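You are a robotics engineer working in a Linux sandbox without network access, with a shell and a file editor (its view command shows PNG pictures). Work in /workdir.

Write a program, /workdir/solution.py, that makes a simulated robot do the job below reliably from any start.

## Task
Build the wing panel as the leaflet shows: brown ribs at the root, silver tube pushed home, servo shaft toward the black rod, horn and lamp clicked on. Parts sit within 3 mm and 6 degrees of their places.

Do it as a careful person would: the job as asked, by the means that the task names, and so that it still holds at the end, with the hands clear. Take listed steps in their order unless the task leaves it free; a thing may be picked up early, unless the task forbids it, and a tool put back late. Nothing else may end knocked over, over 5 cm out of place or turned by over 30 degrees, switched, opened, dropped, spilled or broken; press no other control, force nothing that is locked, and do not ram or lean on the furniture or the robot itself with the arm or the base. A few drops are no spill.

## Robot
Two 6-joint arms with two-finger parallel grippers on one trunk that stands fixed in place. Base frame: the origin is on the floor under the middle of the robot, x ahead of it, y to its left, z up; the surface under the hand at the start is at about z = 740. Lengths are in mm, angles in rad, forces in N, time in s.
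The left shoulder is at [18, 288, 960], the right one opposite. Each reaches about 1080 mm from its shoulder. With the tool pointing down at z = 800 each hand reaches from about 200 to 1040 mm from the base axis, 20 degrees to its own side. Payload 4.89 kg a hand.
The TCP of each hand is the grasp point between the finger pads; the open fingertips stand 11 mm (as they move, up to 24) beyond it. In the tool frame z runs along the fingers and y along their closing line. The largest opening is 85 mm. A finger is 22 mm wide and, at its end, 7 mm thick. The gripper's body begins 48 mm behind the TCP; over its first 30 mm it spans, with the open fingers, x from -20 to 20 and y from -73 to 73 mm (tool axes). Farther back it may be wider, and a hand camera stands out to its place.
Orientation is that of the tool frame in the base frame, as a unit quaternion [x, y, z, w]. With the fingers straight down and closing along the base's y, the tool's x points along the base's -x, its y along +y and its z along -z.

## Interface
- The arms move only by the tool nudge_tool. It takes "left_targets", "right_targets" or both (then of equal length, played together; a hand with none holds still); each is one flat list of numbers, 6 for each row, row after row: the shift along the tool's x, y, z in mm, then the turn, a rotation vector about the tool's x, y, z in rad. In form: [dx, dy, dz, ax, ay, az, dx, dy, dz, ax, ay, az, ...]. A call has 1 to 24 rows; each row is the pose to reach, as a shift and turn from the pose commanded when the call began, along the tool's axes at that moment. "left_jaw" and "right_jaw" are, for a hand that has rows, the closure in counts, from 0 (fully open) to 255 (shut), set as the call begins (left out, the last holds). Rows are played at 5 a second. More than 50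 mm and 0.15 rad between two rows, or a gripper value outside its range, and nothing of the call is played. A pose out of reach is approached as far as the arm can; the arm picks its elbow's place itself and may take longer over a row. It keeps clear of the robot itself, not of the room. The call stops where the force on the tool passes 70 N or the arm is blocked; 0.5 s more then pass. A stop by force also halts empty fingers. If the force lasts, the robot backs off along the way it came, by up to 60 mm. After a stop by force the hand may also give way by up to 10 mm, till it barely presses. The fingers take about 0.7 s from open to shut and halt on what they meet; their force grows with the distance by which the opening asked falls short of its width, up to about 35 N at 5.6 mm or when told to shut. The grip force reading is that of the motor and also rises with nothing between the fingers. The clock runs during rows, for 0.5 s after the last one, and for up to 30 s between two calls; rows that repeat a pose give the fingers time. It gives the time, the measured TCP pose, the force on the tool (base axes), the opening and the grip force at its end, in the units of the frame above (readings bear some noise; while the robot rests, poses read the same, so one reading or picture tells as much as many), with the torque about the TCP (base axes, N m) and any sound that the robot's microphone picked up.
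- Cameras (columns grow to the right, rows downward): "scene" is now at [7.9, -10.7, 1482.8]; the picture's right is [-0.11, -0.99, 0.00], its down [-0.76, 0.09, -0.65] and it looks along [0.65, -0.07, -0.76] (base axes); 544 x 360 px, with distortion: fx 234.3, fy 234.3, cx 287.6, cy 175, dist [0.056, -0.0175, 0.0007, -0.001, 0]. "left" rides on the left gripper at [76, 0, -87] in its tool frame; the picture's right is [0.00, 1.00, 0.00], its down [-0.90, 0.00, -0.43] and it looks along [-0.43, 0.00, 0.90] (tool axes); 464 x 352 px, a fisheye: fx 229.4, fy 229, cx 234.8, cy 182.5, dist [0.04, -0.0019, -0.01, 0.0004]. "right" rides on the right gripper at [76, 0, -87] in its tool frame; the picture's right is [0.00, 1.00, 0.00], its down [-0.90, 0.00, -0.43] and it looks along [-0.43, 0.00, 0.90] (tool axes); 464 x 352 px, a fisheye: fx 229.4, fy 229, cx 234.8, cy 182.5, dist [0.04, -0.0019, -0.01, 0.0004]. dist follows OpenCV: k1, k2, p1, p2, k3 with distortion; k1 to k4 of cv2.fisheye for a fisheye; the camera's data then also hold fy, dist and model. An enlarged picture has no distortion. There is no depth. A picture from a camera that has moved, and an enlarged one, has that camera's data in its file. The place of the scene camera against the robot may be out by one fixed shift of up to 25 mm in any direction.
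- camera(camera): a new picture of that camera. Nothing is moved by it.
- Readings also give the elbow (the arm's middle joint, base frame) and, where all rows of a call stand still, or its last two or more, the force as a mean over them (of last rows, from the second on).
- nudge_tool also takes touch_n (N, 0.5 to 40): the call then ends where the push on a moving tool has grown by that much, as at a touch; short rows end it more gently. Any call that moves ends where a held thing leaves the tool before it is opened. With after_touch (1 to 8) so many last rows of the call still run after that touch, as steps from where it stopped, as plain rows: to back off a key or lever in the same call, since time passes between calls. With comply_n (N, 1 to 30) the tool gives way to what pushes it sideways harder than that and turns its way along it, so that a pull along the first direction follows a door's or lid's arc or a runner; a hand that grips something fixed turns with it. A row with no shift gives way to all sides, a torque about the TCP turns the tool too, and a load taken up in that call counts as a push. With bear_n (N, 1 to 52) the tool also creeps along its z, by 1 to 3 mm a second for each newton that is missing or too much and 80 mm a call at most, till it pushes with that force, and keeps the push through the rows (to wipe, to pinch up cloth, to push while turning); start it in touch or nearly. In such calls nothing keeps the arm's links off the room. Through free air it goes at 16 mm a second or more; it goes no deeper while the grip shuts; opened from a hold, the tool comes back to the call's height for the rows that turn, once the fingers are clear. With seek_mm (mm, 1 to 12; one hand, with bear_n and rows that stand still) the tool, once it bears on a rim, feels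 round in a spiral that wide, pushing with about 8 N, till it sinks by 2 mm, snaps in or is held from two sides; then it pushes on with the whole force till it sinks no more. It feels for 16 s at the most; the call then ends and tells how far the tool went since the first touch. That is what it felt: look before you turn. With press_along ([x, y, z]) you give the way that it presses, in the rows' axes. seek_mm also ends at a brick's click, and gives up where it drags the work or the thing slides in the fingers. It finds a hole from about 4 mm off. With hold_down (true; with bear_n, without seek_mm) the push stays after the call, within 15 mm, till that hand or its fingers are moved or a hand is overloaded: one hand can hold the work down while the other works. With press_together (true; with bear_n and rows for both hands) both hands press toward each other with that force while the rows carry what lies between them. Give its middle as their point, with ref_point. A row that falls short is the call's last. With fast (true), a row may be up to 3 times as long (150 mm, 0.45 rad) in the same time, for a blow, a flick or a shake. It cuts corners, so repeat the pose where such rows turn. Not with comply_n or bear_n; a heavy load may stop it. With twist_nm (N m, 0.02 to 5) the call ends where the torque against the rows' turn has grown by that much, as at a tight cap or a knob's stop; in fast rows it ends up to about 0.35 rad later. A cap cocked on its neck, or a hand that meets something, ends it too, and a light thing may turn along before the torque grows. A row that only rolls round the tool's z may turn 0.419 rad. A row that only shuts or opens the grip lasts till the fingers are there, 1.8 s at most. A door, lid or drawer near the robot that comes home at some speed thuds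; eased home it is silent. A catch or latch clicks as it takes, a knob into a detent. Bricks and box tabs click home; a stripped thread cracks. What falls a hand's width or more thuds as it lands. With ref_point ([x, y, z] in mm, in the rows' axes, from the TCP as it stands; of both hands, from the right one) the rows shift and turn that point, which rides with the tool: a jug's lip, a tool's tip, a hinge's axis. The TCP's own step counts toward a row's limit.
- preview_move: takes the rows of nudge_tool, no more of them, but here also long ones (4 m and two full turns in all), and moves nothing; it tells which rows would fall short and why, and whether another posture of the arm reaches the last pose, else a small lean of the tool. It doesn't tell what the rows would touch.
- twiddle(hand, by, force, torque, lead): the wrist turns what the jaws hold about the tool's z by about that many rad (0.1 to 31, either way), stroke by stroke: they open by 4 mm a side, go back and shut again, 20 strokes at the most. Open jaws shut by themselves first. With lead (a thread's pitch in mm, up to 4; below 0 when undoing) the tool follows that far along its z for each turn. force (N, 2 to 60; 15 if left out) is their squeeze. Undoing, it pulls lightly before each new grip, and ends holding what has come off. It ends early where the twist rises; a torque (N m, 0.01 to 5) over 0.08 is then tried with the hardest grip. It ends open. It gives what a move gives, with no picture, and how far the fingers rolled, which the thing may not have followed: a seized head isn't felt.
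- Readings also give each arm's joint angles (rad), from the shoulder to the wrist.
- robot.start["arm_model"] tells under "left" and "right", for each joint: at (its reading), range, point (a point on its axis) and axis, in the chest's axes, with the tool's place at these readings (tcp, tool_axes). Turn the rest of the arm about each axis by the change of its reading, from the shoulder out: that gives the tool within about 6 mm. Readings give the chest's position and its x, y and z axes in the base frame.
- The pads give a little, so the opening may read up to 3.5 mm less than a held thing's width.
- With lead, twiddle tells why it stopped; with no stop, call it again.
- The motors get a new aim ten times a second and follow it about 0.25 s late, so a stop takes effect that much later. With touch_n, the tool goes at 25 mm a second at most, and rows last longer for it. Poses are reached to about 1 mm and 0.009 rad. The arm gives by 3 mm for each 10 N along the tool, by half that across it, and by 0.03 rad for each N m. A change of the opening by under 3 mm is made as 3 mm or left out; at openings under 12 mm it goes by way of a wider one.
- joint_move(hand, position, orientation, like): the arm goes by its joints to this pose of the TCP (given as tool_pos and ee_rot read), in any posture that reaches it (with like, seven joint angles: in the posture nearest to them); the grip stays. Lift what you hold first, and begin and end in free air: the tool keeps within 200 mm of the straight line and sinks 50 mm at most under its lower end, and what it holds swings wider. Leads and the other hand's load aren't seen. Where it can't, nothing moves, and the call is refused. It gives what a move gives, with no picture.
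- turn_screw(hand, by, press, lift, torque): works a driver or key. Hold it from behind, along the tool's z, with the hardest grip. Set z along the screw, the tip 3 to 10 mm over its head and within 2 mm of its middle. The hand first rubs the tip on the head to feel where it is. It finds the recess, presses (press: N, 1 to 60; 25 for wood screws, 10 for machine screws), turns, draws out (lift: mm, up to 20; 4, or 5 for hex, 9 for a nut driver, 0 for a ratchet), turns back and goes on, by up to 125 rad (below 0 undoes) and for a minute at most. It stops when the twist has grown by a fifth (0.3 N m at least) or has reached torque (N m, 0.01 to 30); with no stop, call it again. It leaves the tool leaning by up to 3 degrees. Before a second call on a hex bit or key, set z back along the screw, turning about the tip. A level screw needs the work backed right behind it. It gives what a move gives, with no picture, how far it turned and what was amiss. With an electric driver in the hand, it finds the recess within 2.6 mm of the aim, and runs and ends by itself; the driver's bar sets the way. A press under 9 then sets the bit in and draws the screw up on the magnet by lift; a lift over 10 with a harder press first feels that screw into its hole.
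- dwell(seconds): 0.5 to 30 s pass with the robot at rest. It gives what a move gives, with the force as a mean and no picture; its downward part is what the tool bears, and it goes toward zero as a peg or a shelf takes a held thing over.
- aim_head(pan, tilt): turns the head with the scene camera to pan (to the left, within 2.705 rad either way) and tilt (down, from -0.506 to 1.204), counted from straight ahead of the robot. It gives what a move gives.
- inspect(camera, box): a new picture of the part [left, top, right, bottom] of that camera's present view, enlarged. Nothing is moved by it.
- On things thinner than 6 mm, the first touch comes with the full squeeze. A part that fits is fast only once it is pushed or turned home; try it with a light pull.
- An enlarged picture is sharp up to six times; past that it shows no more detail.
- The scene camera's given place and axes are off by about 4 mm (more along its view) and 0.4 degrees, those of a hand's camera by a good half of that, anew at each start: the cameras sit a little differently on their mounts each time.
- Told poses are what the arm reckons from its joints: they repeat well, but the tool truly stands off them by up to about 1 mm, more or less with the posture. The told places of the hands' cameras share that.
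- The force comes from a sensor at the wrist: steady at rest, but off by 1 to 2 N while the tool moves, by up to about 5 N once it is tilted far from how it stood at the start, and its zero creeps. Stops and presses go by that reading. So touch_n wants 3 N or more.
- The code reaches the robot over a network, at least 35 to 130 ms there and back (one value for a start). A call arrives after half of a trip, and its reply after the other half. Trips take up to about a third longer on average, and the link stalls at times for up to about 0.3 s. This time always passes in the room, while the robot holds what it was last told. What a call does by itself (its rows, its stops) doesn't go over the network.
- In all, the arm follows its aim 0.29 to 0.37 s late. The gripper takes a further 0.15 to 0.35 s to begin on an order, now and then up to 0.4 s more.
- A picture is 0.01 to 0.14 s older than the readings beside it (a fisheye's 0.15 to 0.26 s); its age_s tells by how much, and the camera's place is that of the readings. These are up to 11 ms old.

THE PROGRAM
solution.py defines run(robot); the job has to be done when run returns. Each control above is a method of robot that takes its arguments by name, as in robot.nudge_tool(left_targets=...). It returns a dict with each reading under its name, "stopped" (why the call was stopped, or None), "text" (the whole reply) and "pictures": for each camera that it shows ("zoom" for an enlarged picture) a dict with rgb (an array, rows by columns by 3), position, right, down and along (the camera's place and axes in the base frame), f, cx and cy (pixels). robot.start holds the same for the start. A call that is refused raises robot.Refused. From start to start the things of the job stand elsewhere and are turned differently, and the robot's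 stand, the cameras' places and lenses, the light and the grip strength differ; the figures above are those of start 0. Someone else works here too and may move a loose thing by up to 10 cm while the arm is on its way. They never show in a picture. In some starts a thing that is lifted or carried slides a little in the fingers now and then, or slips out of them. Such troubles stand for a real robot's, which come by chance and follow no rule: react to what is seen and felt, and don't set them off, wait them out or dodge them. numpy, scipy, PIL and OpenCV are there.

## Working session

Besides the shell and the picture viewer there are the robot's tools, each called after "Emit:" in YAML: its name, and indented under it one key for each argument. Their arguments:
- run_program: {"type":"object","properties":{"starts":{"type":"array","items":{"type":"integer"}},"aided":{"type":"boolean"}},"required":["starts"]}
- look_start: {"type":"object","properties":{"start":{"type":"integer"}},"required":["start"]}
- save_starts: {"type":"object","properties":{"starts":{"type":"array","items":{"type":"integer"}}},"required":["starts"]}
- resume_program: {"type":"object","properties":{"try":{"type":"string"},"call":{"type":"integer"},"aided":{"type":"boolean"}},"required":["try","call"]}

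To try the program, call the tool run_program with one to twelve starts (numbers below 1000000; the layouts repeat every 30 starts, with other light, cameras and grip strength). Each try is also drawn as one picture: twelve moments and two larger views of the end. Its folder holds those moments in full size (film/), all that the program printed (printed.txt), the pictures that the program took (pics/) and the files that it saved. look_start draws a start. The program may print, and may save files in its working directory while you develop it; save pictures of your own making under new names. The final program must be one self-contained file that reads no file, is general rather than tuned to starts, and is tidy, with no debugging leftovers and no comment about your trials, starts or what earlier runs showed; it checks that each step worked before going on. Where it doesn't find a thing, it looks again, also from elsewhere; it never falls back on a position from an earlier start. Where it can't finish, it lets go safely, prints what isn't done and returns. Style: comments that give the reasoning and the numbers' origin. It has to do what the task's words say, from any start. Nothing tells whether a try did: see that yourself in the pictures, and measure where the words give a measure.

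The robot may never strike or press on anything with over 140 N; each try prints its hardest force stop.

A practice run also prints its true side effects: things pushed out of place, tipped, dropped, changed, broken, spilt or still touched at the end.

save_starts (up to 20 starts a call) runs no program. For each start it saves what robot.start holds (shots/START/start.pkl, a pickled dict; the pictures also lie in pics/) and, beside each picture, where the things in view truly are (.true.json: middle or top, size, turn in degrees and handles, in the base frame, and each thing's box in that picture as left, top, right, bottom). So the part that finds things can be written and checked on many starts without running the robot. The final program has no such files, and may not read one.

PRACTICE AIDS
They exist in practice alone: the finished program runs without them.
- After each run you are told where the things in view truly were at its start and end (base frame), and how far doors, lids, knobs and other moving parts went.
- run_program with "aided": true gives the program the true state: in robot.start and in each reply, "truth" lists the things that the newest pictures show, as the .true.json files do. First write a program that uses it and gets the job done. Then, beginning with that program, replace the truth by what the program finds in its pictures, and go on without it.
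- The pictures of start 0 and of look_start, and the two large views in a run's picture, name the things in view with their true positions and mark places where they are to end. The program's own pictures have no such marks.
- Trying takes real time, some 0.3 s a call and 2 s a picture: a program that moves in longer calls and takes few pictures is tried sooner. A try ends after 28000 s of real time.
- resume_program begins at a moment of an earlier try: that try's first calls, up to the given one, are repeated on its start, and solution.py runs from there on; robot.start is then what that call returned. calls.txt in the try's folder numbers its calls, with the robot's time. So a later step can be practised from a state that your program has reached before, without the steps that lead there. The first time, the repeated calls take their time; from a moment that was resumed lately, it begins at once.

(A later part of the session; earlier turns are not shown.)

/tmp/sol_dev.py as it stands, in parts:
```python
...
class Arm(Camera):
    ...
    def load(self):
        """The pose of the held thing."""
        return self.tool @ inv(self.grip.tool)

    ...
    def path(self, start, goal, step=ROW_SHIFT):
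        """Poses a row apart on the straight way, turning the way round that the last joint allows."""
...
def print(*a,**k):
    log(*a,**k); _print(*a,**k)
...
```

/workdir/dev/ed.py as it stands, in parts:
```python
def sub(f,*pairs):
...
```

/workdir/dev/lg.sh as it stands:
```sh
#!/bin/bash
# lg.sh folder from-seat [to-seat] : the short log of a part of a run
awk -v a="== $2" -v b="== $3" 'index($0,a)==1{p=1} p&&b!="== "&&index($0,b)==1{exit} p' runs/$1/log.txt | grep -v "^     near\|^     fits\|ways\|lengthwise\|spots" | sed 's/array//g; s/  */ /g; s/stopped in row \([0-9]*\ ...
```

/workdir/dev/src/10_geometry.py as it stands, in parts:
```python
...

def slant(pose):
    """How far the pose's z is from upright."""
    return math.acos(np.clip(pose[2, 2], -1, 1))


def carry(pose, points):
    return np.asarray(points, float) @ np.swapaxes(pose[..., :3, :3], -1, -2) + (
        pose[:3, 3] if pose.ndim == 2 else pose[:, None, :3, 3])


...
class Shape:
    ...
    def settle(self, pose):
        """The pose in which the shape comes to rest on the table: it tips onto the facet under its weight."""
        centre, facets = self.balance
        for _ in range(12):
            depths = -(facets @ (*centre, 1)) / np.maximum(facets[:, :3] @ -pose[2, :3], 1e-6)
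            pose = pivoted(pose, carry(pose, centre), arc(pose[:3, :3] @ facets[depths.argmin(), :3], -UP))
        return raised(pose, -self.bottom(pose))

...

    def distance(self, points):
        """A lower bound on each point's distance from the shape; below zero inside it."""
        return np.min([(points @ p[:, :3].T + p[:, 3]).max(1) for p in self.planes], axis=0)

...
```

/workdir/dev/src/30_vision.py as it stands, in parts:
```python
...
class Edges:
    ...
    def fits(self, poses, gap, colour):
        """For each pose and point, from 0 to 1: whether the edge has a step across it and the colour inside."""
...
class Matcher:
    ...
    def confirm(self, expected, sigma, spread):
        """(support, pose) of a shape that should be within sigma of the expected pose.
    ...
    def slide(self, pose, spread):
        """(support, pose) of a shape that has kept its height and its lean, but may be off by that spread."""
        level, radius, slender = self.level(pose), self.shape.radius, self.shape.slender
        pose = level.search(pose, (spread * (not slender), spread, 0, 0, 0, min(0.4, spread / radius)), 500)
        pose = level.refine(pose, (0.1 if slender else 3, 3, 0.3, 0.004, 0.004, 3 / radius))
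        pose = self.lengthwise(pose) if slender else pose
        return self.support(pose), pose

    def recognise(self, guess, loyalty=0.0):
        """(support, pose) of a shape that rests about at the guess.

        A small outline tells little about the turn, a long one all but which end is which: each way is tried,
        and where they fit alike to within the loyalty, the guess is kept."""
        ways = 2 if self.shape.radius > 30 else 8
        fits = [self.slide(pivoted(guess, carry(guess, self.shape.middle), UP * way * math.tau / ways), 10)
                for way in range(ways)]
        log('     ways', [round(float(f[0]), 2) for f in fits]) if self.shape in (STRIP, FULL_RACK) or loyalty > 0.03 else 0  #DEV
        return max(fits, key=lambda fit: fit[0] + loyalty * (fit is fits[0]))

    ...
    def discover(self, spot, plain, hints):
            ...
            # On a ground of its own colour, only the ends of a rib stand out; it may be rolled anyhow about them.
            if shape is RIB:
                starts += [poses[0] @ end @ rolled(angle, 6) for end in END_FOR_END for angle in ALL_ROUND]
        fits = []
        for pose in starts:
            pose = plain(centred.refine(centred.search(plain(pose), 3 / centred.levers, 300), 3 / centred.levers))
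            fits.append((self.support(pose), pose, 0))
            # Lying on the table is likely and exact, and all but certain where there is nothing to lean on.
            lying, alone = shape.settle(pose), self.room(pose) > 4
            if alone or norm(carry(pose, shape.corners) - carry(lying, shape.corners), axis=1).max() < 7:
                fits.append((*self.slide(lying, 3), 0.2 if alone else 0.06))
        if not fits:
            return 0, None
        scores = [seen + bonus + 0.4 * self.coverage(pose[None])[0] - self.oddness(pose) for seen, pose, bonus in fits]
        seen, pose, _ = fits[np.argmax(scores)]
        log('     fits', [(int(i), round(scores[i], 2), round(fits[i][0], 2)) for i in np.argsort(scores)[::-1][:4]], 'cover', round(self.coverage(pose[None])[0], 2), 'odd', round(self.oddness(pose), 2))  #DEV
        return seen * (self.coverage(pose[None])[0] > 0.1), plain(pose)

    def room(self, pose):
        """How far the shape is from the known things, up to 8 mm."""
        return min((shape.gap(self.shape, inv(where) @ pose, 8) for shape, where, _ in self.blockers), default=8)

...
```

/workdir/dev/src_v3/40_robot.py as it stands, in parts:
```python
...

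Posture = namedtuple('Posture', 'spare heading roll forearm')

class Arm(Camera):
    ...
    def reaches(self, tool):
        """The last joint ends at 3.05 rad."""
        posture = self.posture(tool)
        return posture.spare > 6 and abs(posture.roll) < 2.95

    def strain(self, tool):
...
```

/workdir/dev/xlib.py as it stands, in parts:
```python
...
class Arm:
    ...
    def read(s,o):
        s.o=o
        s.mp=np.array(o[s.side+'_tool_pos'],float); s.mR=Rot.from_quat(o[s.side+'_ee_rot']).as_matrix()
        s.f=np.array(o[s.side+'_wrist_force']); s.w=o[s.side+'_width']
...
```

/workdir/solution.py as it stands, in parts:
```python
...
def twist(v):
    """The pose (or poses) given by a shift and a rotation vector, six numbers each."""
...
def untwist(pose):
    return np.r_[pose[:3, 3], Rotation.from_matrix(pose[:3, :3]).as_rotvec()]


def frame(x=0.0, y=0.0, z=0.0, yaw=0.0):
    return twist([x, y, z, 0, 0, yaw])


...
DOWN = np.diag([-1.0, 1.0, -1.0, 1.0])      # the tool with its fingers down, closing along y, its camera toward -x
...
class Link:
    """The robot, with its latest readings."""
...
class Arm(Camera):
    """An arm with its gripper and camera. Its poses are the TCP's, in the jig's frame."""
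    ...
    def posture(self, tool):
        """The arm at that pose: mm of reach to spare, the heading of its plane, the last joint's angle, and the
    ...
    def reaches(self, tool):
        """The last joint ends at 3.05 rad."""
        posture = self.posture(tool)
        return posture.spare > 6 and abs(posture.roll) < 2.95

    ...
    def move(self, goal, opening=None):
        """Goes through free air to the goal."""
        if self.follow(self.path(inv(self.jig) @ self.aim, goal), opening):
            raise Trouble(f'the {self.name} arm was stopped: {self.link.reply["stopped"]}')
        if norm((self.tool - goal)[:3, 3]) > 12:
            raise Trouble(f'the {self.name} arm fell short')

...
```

```bash
cd /workdir; dev/lg.sh 026_start13 "rib 3" "rib 4" | cut -c1-160 | head -40; echo;  dev/lg.sh 026_start7 "rear top" "zzz" | cut -c1-150 | head -24; python - <<'E'
import sys; sys.path.insert(0,'dev')
import pickle
f=open('runs/026_start19/rec.pkl','rb'); n=0
while True:
    try: name,k,r=pickle.load(f)
    except EOFError: break
    if 'body' in r.get('text','') and name=='nudge_tool':
        print(n,r['left_tool_pos'],r['left_ee_rot'],r['left_joint angles'],r['left_elbow']); print(r['text'][:600]); break
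    n+=1
E
```

```text
== rib 3 call 207 t 283.9
 discover [150. -500. 15.] 0.53 (([157.7 , -497.53, 12.38]), ([0.93, -0.36, -0.03]), ([-0.34, -0.87, -0.36])) call 229
 sight [0.28 0.23 -0.17 -0.03 0.02 0.09] 0.57
 make room ('balsa rib', ([155.12, -514.49, 5.46]))
 sight [0.68 -0.4 0.1 0.02 -0.02 0.01] 0.81
 grasp right [0. 0. 19.] dir [0. 0. -1.] w 4.0 lean 0.0 roll -0.34 cost 0.3 call 240
 closed 4.0 miss [0.27 -0.16 0.01 0.11 0. -0.05] force [-0.4, -0.5, -0.4]
 lay down [220. -410. 0. 0. 0. 0.] call 244
 discover [151. -488. 15.] 0.53 (([157.86, -497.76, 13.49]), ([0.93, -0.35, -0.04]), ([-0.34, -0.86, -0.39])) call 275
 sight [-0.44 0.08 -0.04 0.03 0.01 0.14] 0.53
 grasp right [-58. 0. 10.] dir [0.34 -0.94 0.] w 26.5 lean 0.5 roll -0.52 cost 7.6 call 282
 closed 0.0 miss [-0.12 -0.05 0.1 -0.05 0.29 0.02] force [1.3, -0.1, 0.1]
rib 3: the fingers did not close on the brown rib
 holder moved [0.81 -10.09 0.15 0.15 -0.12 -2.45] 0.34
 discover [148. -492. 15.] 0.57 (([156.22, -503.4 , 15.13]), ([0.94, -0.35, 0.]), ([-0.35, -0.94, -0.02])) call 310
 sight [0.34 0.23 0.06 -0. -0.05 0.03] 0.58
 grasp right [12. 0. 10.] dir [-0. -1. 0.] w 26.2 lean 0.02 roll -0.42 cost 2.7 call 317
rib 3: the fingers met something on their way to the brown rib
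 sight [-0.09 0.19 -0.21 -0. 0.05 -0.02] 0.62
 grasp right [-10. 0. 10.] dir [-0. -1. 0.] w 28.0 lean 0.02 roll -0.43 cost 2.7 call 327
 closed 27.6 miss [0.01 -0.39 -0.2 -0.02 0.1 0.01] force [0.0, -0.2, -0.1]
 meeting [0.9 -1.94 0.24 -1.09 -1.85 -0.2] 0.4
 grasp left [40. 0. 19.] dir [0. 0. -1.] w 4.0 lean 0.77 roll 2.83 cost 2.1 call 345
 closed 4.0 miss [0.11 -0.13 -0.1 0.02 0.2 0.02] force [-0.5, 0.5, -0.8]
 held [0.19 -0.58 0.52 0.14 0.35 0.01] 0.56 call 362
 feel [0. 0.] [0.53 0.15 0.34 0.12 0.02 0.16] [-0.4, 0.9, 0.4] stop
 placed [0.5 0.26 0.13 0.01 0. 0.1] 0.57

== rear top spar call 605 t 877.6
 discover [-86. -172. 15.] 0.83 (([-77.41, -171.76, 3.38]), ([-0.02, -1. , -0.]), ([-0.17, 0. , 0.98])) call 621
 sight [0. 0.14 -0.04 -0.04 -0.01 -0.03] 0.67
 make room None
rear top spar: the fingers cannot get at the spar
 discover [-86. -172. 15.] 0.83 (([-77.31, -171.64, 3.15]), ([-0.02, -1. , -0.]), ([-0.17, 0. , 0.98])) call 649
 sight [0. 0.13 -0.04 -0.04 -0.02 -0.04] 0.68
 make room None
rear top spar: the fingers cannot get at the spar
 discover [-86. -171. 15.] 0.83 (([-77.34, -171.71, 3.32]), ([-0.02, -1. , 0.]), ([-0.17, 0. , 0.99])) call 677
 sight [-0.26 0.05 -0.04 -0.04 0.04 -0.02] 0.65
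 make room None
rear top spar: the fingers cannot get at the spar
 discover [-86. -171. 15.] 0.72 (([-77.49, -171.74, 3.]), ([-0.02, -1. , -0.]), ([-0., -0., 1.])) call 705
 sight [-0.01 0.23 -0. 0.02 0.04 0.05] 0.58
 make room None
rear top spar: the fingers cannot get at the spar
 discover [-86. -172. 15.] 0.83 (([-77.44, -171.68, 3.23]), ([-0.02, -1. , -0.]), ([-0.17, 0. , 0.98])) call 733
 sight [0.26 0.15 -0.06 -0.04 -0.04 -0.03] 0.67
 make room None
rear top spar: the fingers cannot get at the spar
 discover [-86. -171. 15.] 0.83 (([-77.3 , -171.7 , 3.15]), ([0.02, 1. , 0.]), ([-0.17, 0. , 0.99])) call 761
 sight [0.26 0.18 0.03 0.04 -0.01 -0.02] 0.66
 make room None
1157 [481.7, 310.2, 821.3] [0.872, -0.264, 0.41, 0.037] [-0.386, 0.689, 0.0, 2.787, 4.159, 1.021, 2.368] [313.2, 515.1, 1288.0]
clock: 1741.0
left_tool_pos: [481.7, 310.2, 821.3]
left_ee_rot: [0.872, -0.264, 0.41, 0.037]
left_wrist_force: [-1.9, -2.0, -3.0]
left_moment: [0.08, -0.43, 0.19]
left_width: 20.3
left_gripper_force: 0.1
left_joint angles: [-0.386, 0.689, 0.0, 2.787, 4.159, 1.021, 2.368]
left_elbow: [313.2, 515.1, 1288.0]
left hand out of reach, approached as far as the arm can: row 5 (row 5: the arm would meet the robot's body; short by 3.0 mm and 0.105 rad)
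right_tool_pos: [479.7, -620.1, 1080.0]
right_ee_rot: [0.149, 0.989, 0.001, -0.002]
right_wrist_force: [0.7, 0.4, 1.0]
right_moment: [-0.08, 0.1, 0.01]
r
```

```bash
cd /workdir; cat dev/src/[1-4]*.py | grep -v '#DEV$' > solution.py; cat >> solution.py <<'E'

def run(robot):
    import pickle
    link=Link(robot); rng=np.random.default_rng(1); out=[]
    arms=Arm(link,'left'),Arm(link,'right')
    for arm in arms: arm.move(inv(arm.jig)@arm.parking)
    for arm in arms:
        n=0
        while n<420:
            lean=rng.uniform(0,0.97)**0.5*0.985; a=rng.uniform(0,math.tau)
            p=(rng.uniform(280,760),rng.uniform(-500,800)*arm.side,rng.uniform(10,110))
            tool=twist([*p,lean*math.cos(a),lean*math.sin(a),0])@frame(yaw=rng.uniform(0,math.tau))@DOWN
            if not arm.reaches(tool): continue
            n+=1
            path=arm.path(arm.tool,tool); path=path[::max(1,len(path)//12+1)][:-1]+path[-1:]
            try:
                r=robot.preview_move(**{arm.name+'_targets':[float(v) for q in path for v in untwist(inv(arm.told)@arm.jig@q)]})
                t=r['text']
            except robot.Refused as e: t='REF '+str(e)
            out.append((arm.name,tool,tuple(arm.posture(tool)),len(path),t))
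    pickle.dump(out,open('prev.pkl','wb')); print(out[0][-1][-400:])
E
python -c "import ast;ast.parse(open('/workdir/solution.py').read())"
```

```text
(no output)
```

Emit:
run_program:
  starts: [0]
  aided: true

```text
start 0: the program ran to its end; ended at 45 s after 842 calls; force stops 0; side effects: none; picture: runs/027_start0/film.png
truly, at the start (base frame, mm): spruce spar middle [545.0, -56.0, 757.0], turned -89.0 degrees; spruce spar middle [579.0, -56.0, 757.0], turned -89.0 degrees; spruce spar middle [613.0, -55.0, 757.0], turned -89.0 degrees; plywood rib middle [756.0, -426.0, 759.0], turned -93.0 degrees; plywood rib middle [761.0, -336.0, 759.0], turned -93.0 degrees; plywood rib middle [752.0, -486.0, 759.0], turned -93.0 degrees; balsa rib middle [763.0, -306.0, 759.0], turned -93.0 degrees; balsa rib middle [758.0, -396.0, 759.0], turned -93.0 degrees; balsa rib middle [754.0, -456.0, 759.0], turned -93.0 degrees; balsa rib middle [759.0, -366.0, 759.0], turned -93.0 degrees; white wing tip middle [756.0, -569.0, 757.0], turned -76.0 degrees; carbon rod middle [676.0, 358.0, 757.0], turned -3.0 degrees; aluminium joiner tube middle [675.0, 322.0, 758.0], turned -3.0 degrees; trailing edge strip middle [678.0, 401.0, 756.0], turned -3.0 degrees; servo mount middle [988.0, 221.0, 747.0], turned 86.0 degrees; aileron servo middle [784.0, 216.0, 757.0], turned 16.0 degrees
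truly, at the end (base frame, mm): spruce spar middle [545.0, -56.0, 757.0], turned -89.0 degrees; spruce spar middle [579.0, -56.0, 757.0], turned -89.0 degrees; spruce spar middle [613.0, -55.0, 757.0], turned -89.0 degrees; plywood rib middle [756.0, -426.0, 759.0], turned -93.0 degrees; plywood rib middle [761.0, -336.0, 759.0], turned -93.0 degrees; plywood rib middle [752.0, -486.0, 759.0], turned -93.0 degrees; balsa rib middle [763.0, -306.0, 759.0], turned -93.0 degrees; balsa rib middle [758.0, -396.0, 759.0], turned -93.0 degrees; balsa rib middle [754.0, -456.0, 759.0], turned -93.0 degrees; balsa rib middle [759.0, -366.0, 759.0], turned -93.0 degrees; white wing tip middle [756.0, -569.0, 757.0], turned -76.0 degrees; carbon rod middle [676.0, 358.0, 757.0], turned -3.0 degrees; aluminium joiner tube middle [675.0, 322.0, 758.0], turned -3.0 degrees; trailing edge strip middle [678.0, 401.0, 756.0], turned -3.0 degrees; servo mount middle [988.0, 221.0, 747.0], turned 86.0 degrees; aileron servo middle [784.0, 216.0, 757.0], turned 16.0 degrees
every row is in reach
```

```bash
cd /workdir; python - <<'E'
import pickle,re,collections,numpy as np
np.set_printoptions(precision=2,suppress=True)
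out=pickle.load(open('runs/027_start0/prev.pkl','rb'))
c=collections.Counter()
rows=[]
for name,tool,post,n,t in out:
    ok='every row is in reach' in t
    last=('row %d:'%n in t) or ('row %d '%n in t)
    c[ok,last]+=1
    rows.append((ok,post[0],name,tool[:3,3],tool[:3,2],post[2],post[3],n,t))
print(c)
for r in sorted(rows,key=lambda r:-r[1]):
    if not r[0]: print(round(r[1]),r[2],r[3].round(),r[4],round(r[5],2),r[6].round(),r[7],re.sub(r'\s+',' ',r[8])[:130])
print(sorted(round(r[1]) for r in rows if r[0])[-30:])
E
```

```text
Counter({(True, False): 723, (False, True): 62, (False, False): 55})
770 left [324. 480. 100.] [ 0.46  0.58 -0.67] 0.77 [146. 312. 193.] 7 left hand would fall short: row 6, 7 (row 6: the arm would meet the robot's body; short by 34.0 mm and 0.14 rad; no clear posture 
767 right [ 300. -453.   19.] [ 0.47  0.4  -0.79] 2.43 [ 191. -462.  257.] 7 right hand would fall short: row 6, 7 (row 6: the arm would meet the robot's body; short by 38.0 mm and 0.105 rad; no clear postur
764 right [ 287. -522.   67.] [ 0.3  -0.65 -0.7 ] -2.86 [ 153. -323.  171.] 11 right hand would fall short: row 8, 9, 10, 11 (row 8: the arm would meet the robot's body; short by 16.0 mm and 0.157 rad; no clea
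756 right [ 397. -399.   53.] [ 0.57  0.03 -0.82] 0.38 [ 189. -352.  205.] 9 right hand would fall short: row 7, 8, 9 (row 7: the arm would meet the robot's body; short by 10.0 mm and 0.017 rad; another post
747 left [342. 629.  51.] [ 0.53  0.29 -0.8 ] -2.25 [201. 469. 202.] 7 left hand would fall short: row 6, 7 (row 6: the arm would meet the robot's body; short by 6.0 mm and 0.017 rad; another posture o
742 left [305. 440.  72.] [ 0.26  0.55 -0.8 ] 1.31 [150. 297. 227.] 7 left hand would fall short: row 6, 7 (row 6: the arm would meet the robot's body; short by 17.0 mm and 0.07 rad; another posture o
733 right [ 283. -322.   98.] [ 0.62 -0.03 -0.78] -0.2 [  64. -268.  232.] 10 right hand would fall short: row 7, 8, 9, 10 (row 7: the arm would meet the robot's body; short by 24.0 mm and 0.052 rad; no clear
732 right [ 369. -501.   17.] [ 0.5  -0.33 -0.8 ] -2.56 [ 192. -364.  152.] 10 right hand would fall short: row 8, 9, 10 (row 8: the arm would meet the robot's body; short by 31.0 mm and 0.262 rad; no clear po
731 right [ 313. -307.   62.] [ 0.43 -0.2  -0.88] 0.18 [ 119. -274.  235.] 11 right hand would fall short: row 8, 9, 10, 11 (row 8: the arm would meet the robot's body; short by 10.0 mm and 0.017 rad; another
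727 left [422. 499.  63.] [ 0.62  0.14 -0.77] 0.18 [218. 401. 194.] 10 left hand would fall short: row 8, 9, 10 (row 8: the arm would meet the robot's body; short by 4.0 mm and 0.017 rad; another postu
718 left [315. 356.  25.] [ 0.49  0.43 -0.76] 1.51 [109. 272. 164.] 7 left hand would fall short: row 5, 6, 7 (row 5: the arm would meet the robot's body; short by 11.0 mm and 0.035 rad; another postu
716 right [ 300. -491.   41.] [ 0.54  0.47 -0.7 ] -1.8 [ 179. -526.  270.] 11 right hand would fall short: row 10, 11 (row 10: the arm would meet the robot's body; short by 13.0 mm and 0.122 rad; another post
711 right [ 285. -236.   90.] [ 0.6  -0.16 -0.78] 2.56 [  67. -251.  234.] 10 right hand would fall short: row 8, 9, 10 (row 8: the arm would meet the robot's body; short by 47.0 mm and 0.314 rad; another pos
708 left [393. 604.  81.] [ 0.56  0.21 -0.8 ] 0.18 [224. 471. 230.] 6 left hand would fall short: row 6 (row 6: the arm would meet the robot's body; short by 37.0 mm and 0.157 rad; another posture of 
703 right [ 465. -358.   76.] [ 0.69  0.38 -0.61] -2.1 [ 228. -390.  183.] 8 right hand would fall short: row 8 (row 8: the arm would meet the robot's body; short by 66.0 mm and 0.454 rad; another posture of
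700 left [355. 484.  41.] [ 0.2   0.33 -0.92] 1.74 [226. 359. 231.] 9 left hand would fall short: row 9 (row 9: the arm would meet the robot's body; short by 44.0 mm and 0.262 rad; another posture of 
699 left [346. 579.  83.] [ 0.19  0.63 -0.75] -0.96 [233. 379. 209.] 10 left hand would fall short: row 9, 10 (row 9: the arm would meet the robot's body; short by 14.0 mm and 0.035 rad; no clear postur
695 right [ 387. -591.   41.] [ 0.51 -0.5  -0.7 ] 2.04 [ 221. -414.  138.] 9 right hand would fall short: row 7, 8, 9 (row 7: the arm would meet the robot's body; short by 6.0 mm and 0.035 rad; another postu
694 right [ 416. -606.   47.] [ 0.71 -0.09 -0.7 ] -0.7 [ 220. -495.  180.] 9 right hand would fall short: row 9 (row 9: the arm would meet the robot's body; short by 50.0 mm and 0.279 rad; no clear posture r
681 left [438. 289.  83.] [ 0.54 -0.23 -0.81] 0.68 [224. 323. 229.] 10 left hand would fall short: row 10 (row 10: the arm would meet the robot's body; short by 42.0 mm and 0.087 rad; no clear posture 
680 right [ 315. -711.   66.] [ 0.31 -0.73 -0.61] 2.84 [ 221. -477.  134.] 11 right hand would fall short: row 10, 11 (row 10: the arm would meet the robot's body; short by 27.0 mm and 0.175 rad; another post
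680 right [ 350. -514.   62.] [ 0.3  -0.75 -0.59] -0.11 [ 199. -315.  141.] 10 right hand would fall short: row 8, 9, 10 (row 8: the arm would meet the robot's body; short by 20.0 mm and 0.07 rad; no clear pos
676 right [ 352. -623.   54.] [ 0.18 -0.61 -0.77] -2.91 [ 250. -418.  181.] 11 right hand would fall short: row 10, 11 (row 10: joint 6 at its end (1 is at the shoulder); short by 3.0 mm and 0.506 rad; another
672 left [397. 404.  17.] [ 0.26 -0.2  -0.94] 1.55 [254. 395. 236.] 9 left hand would fall short: row 9 (row 9: the arm would meet the robot's body; short by 9.0 mm and 0.035 rad; no clear posture rea
670 right [ 314. -607.   95.] [-0.06 -0.62 -0.78] 0.67 [ 255. -401.  245.] 7 right hand would fall short: row 7 (row 7: the arm would meet the robot's body; short by 8.0 mm and 0.017 rad; no clear posture re
670 left [317. 135.  31.] [ 0.   -0.72 -0.69] 0.71 [217. 301. 208.] 7 left hand would fall short: row 7 (row 7: the arm would meet the robot's body; short by 19.0 mm and 0.035 rad; no clear posture re
669 left [347. 333.  43.] [ 0.63  0.49 -0.6 ] 1.5 [116. 249. 134.] 8 left hand would fall short: row 6, 7, 8 (row 6: the arm would meet the robot's body; short by 55.0 mm and 0.175 rad; no clear post
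668 left [315. 357.  15.] [ 0.41  0.64 -0.65] -2.26 [127. 242. 157.] 10 left hand would fall short: row 8, 9, 10 (row 8: the arm would meet the robot's body; short by 49.0 mm and 0.332 rad; no clear pos
665 left [465. 479.  29.] [ 0.72 -0.39 -0.58] -0.44 [245. 485. 170.] 10 left hand would fall short: row 10 (row 10: the arm would meet the robot's body; short by 14.0 mm and 0.035 rad; no clear posture 
665 right [ 300. -292.   11.] [ 0.77  0.28 -0.57] 0.94 [  51. -306.   92.] 7 right hand would fall short: row 5, 6, 7 (row 5: the arm would meet the robot's body; short by 52.0 mm and 0.122 rad; no clear pos
664 right [ 318. -618.   42.] [ 0.76  0.25 -0.6 ] -1.06 [ 154. -598.  245.] 10 right hand would fall short: row 10 (row 10: the arm would meet the robot's body; short by 7.0 mm and 0.052 rad; no clear posture 
663 right [ 404. -158.   87.] [ 0.58  0.4  -0.71] 0.89 [ 190. -265.  194.] 9 right hand would fall short: row 8, 9 (row 8: the arm would meet the robot's body; short by 46.0 mm and 0.157 rad; another posture
655 left [357. 652.  27.] [ 0.33  0.68 -0.65] 2.72 [237. 434. 109.] 11 left hand would fall short: row 10, 11 (row 10: the arm would meet the robot's body; short by 9.0 mm and 0.105 rad; another postur
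646 right [ 286. -537.  104.] [ 0.33  0.33 -0.89] -2.64 [ 200. -521.  351.] 11 right hand would fall short: row 10, 11 (row 10: joint 6 at its end (1 is at the shoulder); short by 6.0 mm and 0.908 rad; another
638 right [ 310. -766.   13.] [ 0.41 -0.62 -0.67] 2.21 [ 205. -545.  106.] 8 right hand would fall short: row 8 (row 8: the arm would meet the robot's body; short by 44.0 mm and 0.175 rad; no clear posture r
599 right [ 423. -679.   47.] [ 0.35 -0.69 -0.63] -2.57 [ 292. -466.  124.] 11 right hand would fall short: row 11 (row 11: joint 6 at its end (1 is at the shoulder); short by 3.0 mm and 0.541 rad; another pos
594 right [317. -18.  84.] [ 0.6   0.46 -0.65] 2.11 [ 124. -174.  167.] 10 right hand would fall short: row 8, 9, 10 (row 8: the arm would meet the robot's body; short by 38.0 mm and 0.175 rad; another pos
589 right [ 499. -517.   43.] [ 0.54  0.31 -0.78] -2.89 [ 307. -515.  221.] 11 right hand would fall short: row 11 (row 11: joint 6 at its end (1 is at the shoulder); short by 2.0 mm and 0.262 rad; another pos
577 left [382. 553.  54.] [ 0.54 -0.61 -0.57] 2.82 [236. 627. 258.] 10 left hand would fall short: row 9, 10 (row 9: joint 6 at its end (1 is at the shoulder); short by 4.0 mm and 0.716 rad; another po
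574 left [293.  81.  47.] [ 0.55  0.04 -0.83] -2.46 [102. 146. 215.] 11 left hand would fall short: row 10, 11 (row 10: joint 6 at its end (1 is at the shoulder); short by 10.0 mm and 0.785 rad; another
571 right [ 422. -636.  107.] [ 0.27 -0.12 -0.96] -2.52 [ 301. -528.  312.] 9 right hand would fall short: row 9 (row 9: joint 6 at its end (1 is at the shoulder); short by 5.0 mm and 0.646 rad; another postu
536 right [ 294. -398.   10.] [-0.45 -0.61 -0.65] 2.65 [ 326. -259.  230.] 11 right hand would fall short: row 11 (row 11: the arm would meet the robot's body; short by 24.0 mm and 3.386 rad; another posture 
526 left [532. 705.  87.] [ 0.63  0.21 -0.74] 2.66 [333. 586. 209.] 10 left hand would fall short: row 10 (row 10: joint 6 at its end (1 is at the shoulder); short by 4.0 mm and 0.489 rad; another post
509 right [ 393. -796.   13.] [-0.   -0.54 -0.84] -2.52 [ 343. -593.  171.] 10 right hand would fall short: row 10 (row 10: joint 6 at its end (1 is at the shoulder); short by 6.0 mm and 0.611 rad; another pos
493 left [283. 777.  41.] [ 0.68 -0.28 -0.68] 2.72 [134. 760. 256.] 10 left hand would fall short: row 8, 9, 10 (row 8: joint 6 at its end (1 is at the shoulder); short by 9.0 mm and 1.1 rad; another p
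493 right [282. 125.  97.] [ 0.35  0.64 -0.68] 2.82 [156. -85. 189.] 10 right hand would fall short: row 8, 9, 10 (row 8: joint 6 at its end (1 is at the shoulder); short by 12.0 mm and 0.75 rad; anothe
487 right [ 360. -153.  104.] [-0.07 -0.06 -1.  ] 2.59 [ 284. -178.  354.] 9 right hand would fall short: row 9 (row 9: joint 6 at its end (1 is at the shoulder); short by 11.0 mm and 0.611 rad; another post
474 right [363. -18.  37.] [ 0.26  0.04 -0.96] 2.55 [227. -93. 248.] 10 right hand would fall short: row 10 (row 10: joint 6 at its end (1 is at the shoulder); short by 11.0 mm and 0.611 rad; another po
456 right [ 557. -254.   78.] [ 0.26 -0.07 -0.96] 2.86 [ 398. -249.  286.] 9 right hand would fall short: row 9 (row 9: joint 6 at its end (1 is at the shoulder); short by 6.0 mm and 0.332 rad; another postu
450 right [ 471. -250.   10.] [ 0.16 -0.58 -0.8 ] 2.74 [ 341. -150.  214.] 11 right hand would fall short: row 10, 11 (row 10: joint 6 at its end (1 is at the shoulder); short by 5.0 mm and 0.593 rad; another
436 left [490. 265.  52.] [-0.02  0.31 -0.95] -2.82 [397. 211. 291.] 10 left hand would fall short: row 10 (row 10: joint 6 at its end (1 is at the shoulder); short by 4.0 mm and 0.384 rad; another post
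425 left [300. 101.  32.] [-0.06  0.44 -0.89] -2.78 [248.  58. 285.] 11 left hand would fall short: row 10, 11 (row 10: joint 6 at its end (1 is at the shoulder); short by 9.0 mm and 0.785 rad; another 
404 left [575. -27.  91.] [ 0.5  -0.65 -0.57] -2.8 [396. 153. 152.] 12 left hand would fall short: row 11, 12 (row 11: joint 6 at its end (1 is at the shoulder); short by 6.0 mm and 0.559 rad; another 
400 left [ 364. -172.   63.] [-0.04 -0.77 -0.64] -2.39 [308.  65. 161.] 11 left hand would fall short: row 11 (row 11: joint 6 at its end (1 is at the shoulder); short by 15.0 mm and 0.611 rad; another pos
396 right [459. 115.  85.] [ 0.02  0.8  -0.61] 2.34 [ 377. -115.  180.] 11 right hand would fall short: row 11 (row 11: joint 6 at its end (1 is at the shoulder); short by 12.0 mm and 0.611 rad; another po
392 left [328.  78.  43.] [-0.47  0.07 -0.88] -2.68 [363. 103. 301.] 10 left hand would fall short: row 10 (row 10: joint 6 at its end (1 is at the shoulder); short by 12.0 mm and 0.576 rad; another pos
383 left [475. 386.  94.] [-0.35  0.56 -0.75] -2.83 [471. 258. 322.] 11 left hand would fall short: row 11 (row 11: joint 6 at its end (1 is at the shoulder); short by 3.0 mm and 0.349 rad; another post
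375 right [ 475. -409.   16.] [-0.4  -0.66 -0.64] 2.61 [ 491. -256.  228.] 11 right hand would fall short: row 11 (row 11: joint 6 at its end (1 is at the shoulder); short by 4.0 mm and 0.541 rad; another pos
367 left [400. 713.  42.] [-0.07 -0.5  -0.86] 2.38 [379. 755. 300.] 10 left hand would fall short: row 10 (row 10: joint 6 at its end (1 is at the shoulder); short by 6.0 mm and 0.908 rad; another post
354 right [292.  80.  96.] [ 0.66 -0.3  -0.69] 2.86 [ 97.  58. 270.] 10 right hand would fall short: row 8, 9, 10 (row 8: joint 6 at its end (1 is at the shoulder); short by 12.0 mm and 0.855 rad; anoth
348 left [528. 796.  36.] [ 0.42 -0.32 -0.85] 2.31 [383. 784. 253.] 10 left hand would fall short: row 10 (row 10: joint 6 at its end (1 is at the shoulder); short by 5.0 mm and 0.803 rad; another post
339 left [537.  67.  70.] [-0.16 -0.31 -0.94] -2.9 [480. 169. 304.] 10 left hand would fall short: row 10 (row 10: joint 6 at its end (1 is at the shoulder); short by 6.0 mm and 0.314 rad; another post
332 left [621. 800.  33.] [ 0.74 -0.33 -0.58] 2.73 [396. 790. 166.] 11 left hand would fall short: row 11 (row 11: joint 6 at its end (1 is at the shoulder); short by 3.0 mm and 0.332 rad; another post
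331 right [ 348. -723.   97.] [ 0.08  0.77 -0.64] -2.93 [ 310. -844.  327.] 10 right hand would fall short: row 8, 9, 10 (row 8: joint 6 at its end (1 is at the shoulder); short by 7.0 mm and 1.082 rad; anothe
310 right [ 414. -795.   64.] [ 0.35  0.64 -0.68] -2.49 [ 310. -875.  291.] 12 right hand would fall short: row 11, 12 (row 11: joint 6 at its end (1 is at the shoulder); short by 6.0 mm and 0.908 rad; another
304 left [517. 179.  58.] [-0.42  0.02 -0.91] -2.7 [529. 192. 319.] 9 left hand would fall short: row 9 (row 9: joint 6 at its end (1 is at the shoulder); short by 10.0 mm and 0.559 rad; another postu
297 right [381. 262.  30.] [ 0.61  0.51 -0.61] 0.85 [203.  83. 100.] 12 right hand would fall short: row 12 (row 12: the arm would meet the robot's body; short by 8.0 mm and 0.017 rad; another posture o
296 right [300.  52.  67.] [-0.66  0.04 -0.75] 2.74 [394.  -7. 304.] 11 right hand would fall short: row 11 (row 11: joint 6 at its end (1 is at the shoulder); short by 9.0 mm and 0.541 rad; another pos
294 left [ 297. -292.   37.] [-0.14 -0.62 -0.77] -2.68 [277. -73. 179.] 12 left hand would fall short: row 10, 11, 12 (row 10: joint 6 at its end (1 is at the shoulder); short by 15.0 mm and 0.925 rad; ano
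289 left [ 518. -103.   90.] [-0.05 -0.39 -0.92] -2.55 [445.  42. 296.] 10 left hand would fall short: row 10 (row 10: joint 6 at its end (1 is at the shoulder); short by 13.0 mm and 0.628 rad; another pos
274 right [396. 232.  99.] [ 0.22  0.29 -0.93] 2.68 [285.  87. 286.] 11 right hand would fall short: row 10, 11 (row 10: joint 6 at its end (1 is at the shoulder); short by 13.0 mm and 0.838 rad; anothe
262 right [338. 334. 100.] [ 0.54  0.59 -0.59] -2.02 [180. 135. 164.] 12 right hand would fall short: row 12 (row 12: the arm would meet the other arm; short by 59.0 mm and 0.07 rad; no clear posture rea
261 left [ 287. -106.   85.] [ 0.33  0.47 -0.82] 2.25 [ 167. -133.  316.] 9 left hand would fall short: row 9 (row 9: the arm would meet the other arm; short by 19.0 mm and 0.017 rad; no clear posture reach
257 left [558. -70.  64.] [ 0.45  0.23 -0.86] -2.68 [378. -59. 253.] 11 left hand would fall short: row 10, 11 (row 10: joint 6 at its end (1 is at the shoulder); short by 10.0 mm and 0.803 rad; another
257 left [515. 728.  88.] [-0.25 -0.36 -0.9 ] 2.57 [516. 747. 349.] 9 left hand would fall short: row 9 (row 9: joint 6 at its end (1 is at the shoulder); short by 7.0 mm and 0.698 rad; another postur
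236 left [ 336. -353.   57.] [ 0.56 -0.58 -0.59] 1.59 [ 175. -157.  122.] 12 left hand would fall short: row 12 (row 12: the arm would meet the other arm; short by 8.0 mm and 0.0 rad; no clear posture reache
228 left [ 435. -204.   30.] [ 0.09 -0.08 -0.99] -2.46 [ 347. -110.  258.] 10 left hand would fall short: row 9, 10 (row 9: joint 6 at its end (1 is at the shoulder); short by 17.0 mm and 1.012 rad; another p
227 left [ 335. -336.  108.] [ 0.55 -0.36 -0.75] -0.08 [ 170. -175.  232.] 12 left hand would fall short: row 12 (row 12: the arm would meet the other arm; short by 45.0 mm and 0.07 rad; no clear posture reac
226 right [546. 217.  59.] [ 0.44  0.24 -0.87] 2.51 [379.  95. 220.] 11 right hand would fall short: row 10, 11 (row 10: joint 6 at its end (1 is at the shoulder); short by 15.0 mm and 0.925 rad; anothe
225 right [308. 355.  70.] [ 0.06  0.51 -0.86] 1.82 [248. 157. 231.] 10 right hand would fall short: row 10 (row 10: the arm would meet the other arm; short by 67.0 mm and 3.613 rad; another posture of 
216 right [440.  82.  50.] [-0.47  0.02 -0.88] 2.79 [477.  25. 303.] 11 right hand would fall short: row 10, 11 (row 10: joint 6 at its end (1 is at the shoulder); short by 11.0 mm and 0.75 rad; another
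215 left [ 303. -119.   34.] [ 0.47  0.61 -0.64] 0.83 [ 159. -188.  242.] 10 left hand would fall short: row 10 (row 10: the arm would meet the other arm; short by 79.0 mm and 0.122 rad; no clear posture rea
214 left [ 374. -325.   44.] [ 0.7  -0.31 -0.64] 2.12 [ 175. -180.  133.] 12 left hand would fall short: row 12 (row 12: the arm would meet the other arm; short by 45.0 mm and 0.052 rad; no clear posture rea
207 right [311.  52. 106.] [ 0.25 -0.78 -0.58] 0.72 [217. 176. 316.] 9 right hand would fall short: row 9 (row 9: the arm would meet the other arm; short by 23.0 mm and 0.087 rad; no clear posture reac
182 left [ 320. -294.   72.] [ 0.26  0.01 -0.97] 0.01 [ 214. -206.  295.] 11 left hand would fall short: row 11 (row 11: the arm would meet the other arm; short by 15.0 mm and 0.017 rad; no clear posture rea
179 right [722. -52.  31.] [ 0.3  -0.4  -0.87] 2.38 [561.  -2. 232.] 10 right hand would fall short: row 10 (row 10: joint 6 at its end (1 is at the shoulder); short by 10.0 mm and 0.733 rad; another po
169 left [461.  47.  76.] [-0.52  0.5  -0.69] -2.79 [529. -36. 315.] 12 left hand would fall short: row 11, 12 (row 11: joint 6 at its end (1 is at the shoulder); short by 8.0 mm and 0.75 rad; another p
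167 right [308. 130.  86.] [ 0.27 -0.68 -0.68] 2.11 [209. 220. 310.] 12 right hand would fall short: row 11, 12 (row 11: joint 6 at its end (1 is at the shoulder); short by 14.0 mm and 1.134 rad; no cle
159 left [558. -17.  22.] [-0.59 -0.18 -0.78] -2.73 [623.  57. 264.] 10 left hand would fall short: row 10 (row 10: joint 6 at its end (1 is at the shoulder); short by 12.0 mm and 0.524 rad; another pos
157 right [355. 231. 108.] [ 0.51 -0.38 -0.77] -1.01 [193. 233. 313.] 10 right hand would fall short: row 10 (row 10: the arm would meet the other arm; short by 71.0 mm and 0.052 rad; no clear posture re
151 right [296. 373.  20.] [ 0.23  0.17 -0.96] -0.74 [202. 244. 228.] 8 right hand would fall short: row 8 (row 8: the arm would meet the other arm; short by 86.0 mm and 0.07 rad; no clear posture reach
150 right [ 527. -109.  110.] [-0.32 -0.76 -0.57] 2.35 [549.  40. 324.] 11 right hand would fall short: row 11 (row 11: joint 6 at its end (1 is at the shoulder); short by 13.0 mm and 0.82 rad; another pos
139 right [407. 181.  39.] [ 0.53 -0.6  -0.6 ] 0.03 [239. 247. 229.] 10 right hand would fall short: row 10 (row 10: the arm would meet the other arm; short by 50.0 mm and 0.122 rad; no clear posture re
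136 right [ 669. -277.   48.] [-0.36 -0.72 -0.59] 2.71 [ 685. -120.  257.] 12 right hand would fall short: row 11, 12 (row 11: joint 6 at its end (1 is at the shoulder); short by 6.0 mm and 0.628 rad; another
106 right [582. 119.  18.] [-0.36 -0.01 -0.93] 2.57 [588.  71. 276.] 10 right hand would fall short: row 10 (row 10: joint 6 at its end (1 is at the shoulder); short by 10.0 mm and 0.681 rad; another po
102 right [684. 286.  90.] [ 0.01  0.79 -0.62] 2.9 [610.  54. 185.] 10 right hand would fall short: row 9, 10 (row 9: joint 6 at its end (1 is at the shoulder); short by 9.0 mm and 0.454 rad; another p
100 left [624. -84.  79.] [-0.49 -0.26 -0.83] -2.58 [659.  15. 319.] 10 left hand would fall short: row 10 (row 10: joint 6 at its end (1 is at the shoulder); short by 13.0 mm and 0.663 rad; another pos
90 left [ 500. -291.   50.] [-0.6  -0.48 -0.64] -2.94 [ 567. -118.  234.] 12 left hand would fall short: row 11, 12 (row 11: joint 6 at its end (1 is at the shoulder); short by 9.0 mm and 0.593 rad; another 
88 right [500. 457.  87.] [ 0.45  0.59 -0.67] 1.92 [355. 258. 175.] 10 right hand would fall short: row 10 (row 10: joint 6 at its end (1 is at the shoulder); short by 39.0 mm and 1.204 rad; another po
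83 right [299. 213.  82.] [ 0.14 -0.66 -0.74] 1.46 [232. 299. 320.] 10 right hand would fall short: row 10 (row 10: the arm would meet the other arm; short by 53.0 mm and 0.192 rad; no clear posture re
80 right [435. 346.  72.] [ 0.67 -0.22 -0.71] 1.83 [233. 308. 234.] 10 right hand would fall short: row 10 (row 10: joint 6 at its end (1 is at the shoulder); short by 34.0 mm and 1.134 rad; no clear p
79 right [283. 497.  95.] [ 0.3   0.39 -0.87] -2.71 [181. 319. 259.] 9 right hand would fall short: row 8, 9 (row 8: the arm would meet the other arm; short by 10.0 mm and 0.017 rad; no clear posture r
75 right [295. 490.  29.] [ 0.08  0.38 -0.92] 0.04 [239. 312. 213.] 9 right hand would fall short: row 9 (row 9: the arm would meet the other arm; short by 86.0 mm and 0.105 rad; no clear posture reac
73 left [ 365. -465.   65.] [ 0.72 -0.26 -0.65] 1.98 [ 166. -326.  164.] 9 left hand would fall short: row 8, 9 (row 8: the arm would meet the other arm; short by 58.0 mm and 0.052 rad; no clear posture re
73 left [667. -80. 104.] [ 0.07  0.42 -0.91] -2.61 [ 572. -123.  344.] 10 left hand would fall short: row 10 (row 10: joint 6 at its end (1 is at the shoulder); short by 14.0 mm and 0.576 rad; another pos
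71 left [ 403. -104.   27.] [-0.41  0.68 -0.61] -2.44 [ 461. -222.  254.] 12 left hand would fall short: row 11, 12 (row 11: joint 6 at its end (1 is at the shoulder); short by 14.0 mm and 1.082 rad; another
67 left [ 359. -469.   17.] [ 0.67 -0.25 -0.7 ] 0.85 [ 170. -328.  132.] 9 left hand would fall short: row 8, 9 (row 8: the arm would meet the other arm; short by 26.0 mm and 0.017 rad; no clear posture re
66 left [ 297. -453.   14.] [ 0.51 -0.1  -0.86] 0.39 [ 146. -337.  195.] 9 left hand would fall short: row 8, 9 (row 8: the arm would meet the other arm; short by 46.0 mm and 0.052 rad; no clear posture re
49 right [442. 333.  42.] [ 0.72 -0.4  -0.57] -1.66 [231. 340. 196.] 12 right hand would fall short: row 11, 12 (row 11: the arm would meet the other arm; short by 53.0 mm and 0.052 rad; no clear postur
49 right [344. 286.  97.] [-0.65 -0.1  -0.75] 2.25 [448. 246. 334.] 10 right hand would fall short: row 10 (row 10: joint 6 at its end (1 is at the shoulder); short by 30.0 mm and 1.065 rad; another po
46 right [281. 245.  52.] [ 0.01 -0.67 -0.74] 0.75 [247. 336. 295.] 12 right hand would fall short: row 12 (row 12: the arm would meet the other arm; short by 60.0 mm and 0.157 rad; no clear posture re
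44 left [547. -93.  94.] [-0.32  0.53 -0.79] -2.58 [ 564. -169.  344.] 11 left hand would fall short: row 10, 11 (row 10: joint 6 at its end (1 is at the shoulder); short by 13.0 mm and 1.012 rad; another
41 left [ 281. -289.   82.] [ 0.3   0.59 -0.75] -2.42 [ 182. -351.  316.] 9 left hand would fall short: row 8, 9 (row 8: joint 6 at its end (1 is at the shoulder); short by 23.0 mm and 1.222 rad; no clear p
39 left [ 314. -297.  107.] [ 0.28  0.54 -0.8 ] 0.77 [ 215. -344.  345.] 11 left hand would fall short: row 11 (row 11: the arm would meet the other arm; short by 60.0 mm and 0.07 rad; no clear posture reac
18 left [ 367. -452.   53.] [ 0.72  0.11 -0.68] -2.28 [ 163. -383.  202.] 12 left hand would fall short: row 10, 11, 12 (row 10: the arm would meet the other arm; short by 17.0 mm and 0.052 rad; no clear pos
16 right [602. 338. 106.] [-0.14  0.26 -0.96] 2.42 [562. 209. 330.] 10 right hand would fall short: row 10 (row 10: joint 3 at its end (1 is at the shoulder); short by 35.0 mm and 1.833 rad; another po
10 left [ 669. -304.   72.] [ 0.53  0.22 -0.82] -2.19 [ 477. -282.  249.] 10 left hand would fall short: row 10 (row 10: joint 6 at its end (1 is at the shoulder); short by 22.0 mm and 0.925 rad; another pos
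[600, 601, 604, 605, 606, 610, 619, 620, 621, 621, 625, 625, 627, 628, 629, 630, 631, 631, 635, 635, 639, 641, 645, 649, 652, 655, 658, 661, 663, 663]
```

```bash
cd /workdir; python - <<'E'
import pickle,re,collections,numpy as np
np.set_printoptions(precision=2,suppress=True)
out=pickle.load(open('runs/027_start0/prev.pkl','rb'))
for lim,xl,yl in ((590,260,150),(590,280,200),(600,260,200)):
  c=collections.Counter()
  for name,tool,post,n,t in out:
    if 'joint 6' in t: continue
    ok='every row is in reach' in t; s=1 if name=='left' else -1
    f=post[3]; mine=post[0]<lim and (f[0]>xl or s*f[1]>yl)
    c[ok,bool(mine)]+=1
    if mine and not ok and lim==600: print(name,round(post[0]),tool[:3,3].round(),f.round(),t[30:100])
  print(lim,xl,yl,c)
E
```

```text
590 260 150 Counter({(True, True): 658, (True, False): 65, (False, False): 57, (False, True): 2})
590 280 200 Counter({(True, True): 641, (True, False): 82, (False, False): 57, (False, True): 2})
right 16 [602. 338. 106.] [562. 209. 330.] ow 10 (row 10: joint 3 at its end (1 is at the shoulder); short by 35.
right 536 [ 294. -398.   10.] [ 326. -259.  230.] ow 11 (row 11: the arm would meet the robot's body; short by 24.0 mm a
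600 260 200 Counter({(True, True): 660, (True, False): 63, (False, False): 57, (False, True): 2})
```

```bash
cd /workdir; rm -rf dev/src_v4; cp -r dev/src dev/src_v4; cat dev/ed.py; cat > /tmp/e1.py <<'E'
import sys; sys.path.insert(0,'dev')
from ed import sub
sub('40_robot.py',
"Posture = namedtuple('Posture', 'spare heading roll forearm')","Posture = namedtuple('Posture', 'spare heading roll forearm')",
'''        """The last joint ends at 3.05 rad."""
        posture = self.posture(tool)
        return posture.spare > 6 and abs(posture.roll) < 2.95
''','''        """The last joint ends at 3.05 rad. With 600 mm to spare the forearm folds onto the upper arm, and close
        in front of the chest it meets the trunk or the other arm."""
        posture = self.posture(tool)
        x, y, _ = carry(self.jig, posture.forearm)
        return 6 < posture.spare < 600 and abs(posture.roll) < 2.95 and (x > 260 or y * self.side > 200)
''')
sub('30_vision.py',
'''            lying, alone = shape.settle(pose), self.room(pose) > 4
            if alone or norm(carry(pose, shape.corners) - carry(lying, shape.corners), axis=1).max() < 7:
                fits.append((*self.slide(lying, 3), 0.2 if alone else 0.06))
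''','''            lying, alone = shape.settle(pose), self.room(pose) > 4
            if alone or shape.apart(pose, lying) < 7:
                fits.append((*self.slide(lying, 3), 0.2 if alone or shape.apart(pose, lying) < 2.5 else 0.06))
''',
'''    def recognise(self, guess''','''    def rock(self, pose):
        """(support, pose) of a long shape that may be rolled off the pose by up to 0.3 rad."""
        return self.confirm(pose, (0.1, 0.3, 0.3, 0.004, 0.002, 0.002), (0, 4, 3, 0.3, 0, 0))

    def recognise(self, guess''')
sub('10_geometry.py',
'''    def distance(self, points):''','''    def apart(self, pose, other):
        """How far a corner moves at the most from the one pose to the other."""
        return norm(carry(pose, self.corners) - carry(other, self.corners), axis=1).max()

    def distance(self, points):''',
'''def slant(pose):''','''def heading(pose):
    """The direction of the pose's x, seen from above."""
    return math.atan2(pose[1, 0], pose[0, 0])


def slant(pose):''')
E
python /tmp/e1.py; grep -n "atan2(.*\[1, 0\]\|heading\|untwist(.*)\[5\]" dev/src/*.py | cut -c1-170
```

```text
def sub(f,*pairs):
    p='/workdir/dev/src/'+f; s=open(p).read()
    for a,b in zip(pairs[::2],pairs[1::2]):
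        if isinstance(a,tuple):
            i=s.index(a[0]); j=s.index(a[1],i) if a[1] else len(s); s=s[:i]+b+s[j:]
        else:
            assert a in s,(f,a); s=s.replace(a,b)
    open(p,'w').write(s)
dev/src/10_geometry.py:68:def heading(pose):
dev/src/10_geometry.py:70:    return math.atan2(pose[1, 0], pose[0, 0])
dev/src/30_vision.py:240:        heading = math.atan2(pose[1, 0], pose[0, 0])
dev/src/30_vision.py:241:        return self.about(inv(pose) @ frame(*carry(pose, self.shape.middle), heading))
dev/src/40_robot.py:120:    return swing, math.atan2(upright[1, 0], upright[0, 0])
dev/src/40_robot.py:123:Posture = namedtuple('Posture', 'spare heading roll forearm')
dev/src/40_robot.py:167:        """The arm at that pose: mm of reach to spare, the heading of its plane, the last joint's angle, and the
dev/src/40_robot.py:176:        heading = math.atan2(wrist[1], wrist[0]) + self.side * math.asin(133 / max(norm(wrist[:2]), 133))
dev/src/40_robot.py:177:        ahead = np.array([math.cos(heading), math.sin(heading), 0])
dev/src/40_robot.py:181:        return Posture(817 - math.hypot(end @ ahead, end[2]), heading, roll, carry(inv(self.jig), shoulder + end))
dev/src/40_robot.py:198:            heading = self.posture(tool).heading
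dev/src/40_robot.py:199:            tool = frame(-5 * math.cos(heading), -5 * math.sin(heading)) @ tool
dev/src/40_robot.py:207:            _, heading, roll, _ = self.posture(pose)
dev/src/40_robot.py:208:            ends.append(np.r_[pose[:3, 3], swing, heading + roll + wrap(yaw - heading - roll)])
dev/src/50_job.py:82:        for pose in sightings(picture, COMBS, 'blue', region, frame(yaw=untwist(guess)[5]), 1, 0.08):
dev/src/50_job.py:177:                add(tray, frame(x, y, 0, untwist(parts[0].pose)[5]))
dev/src/55_plan.py:208:        heading = math.atan2(start[1, 0], start[0, 0])
dev/src/55_plan.py:215:            tools.append(frame(*middle[:2], top + fingertip(0), heading + yaw) @ DOWN)
dev/src/55_plan.py:216:        for distance, angle in product((15, 30, 50, 80, 120), heading + ALL_ROUND[::2]):
```

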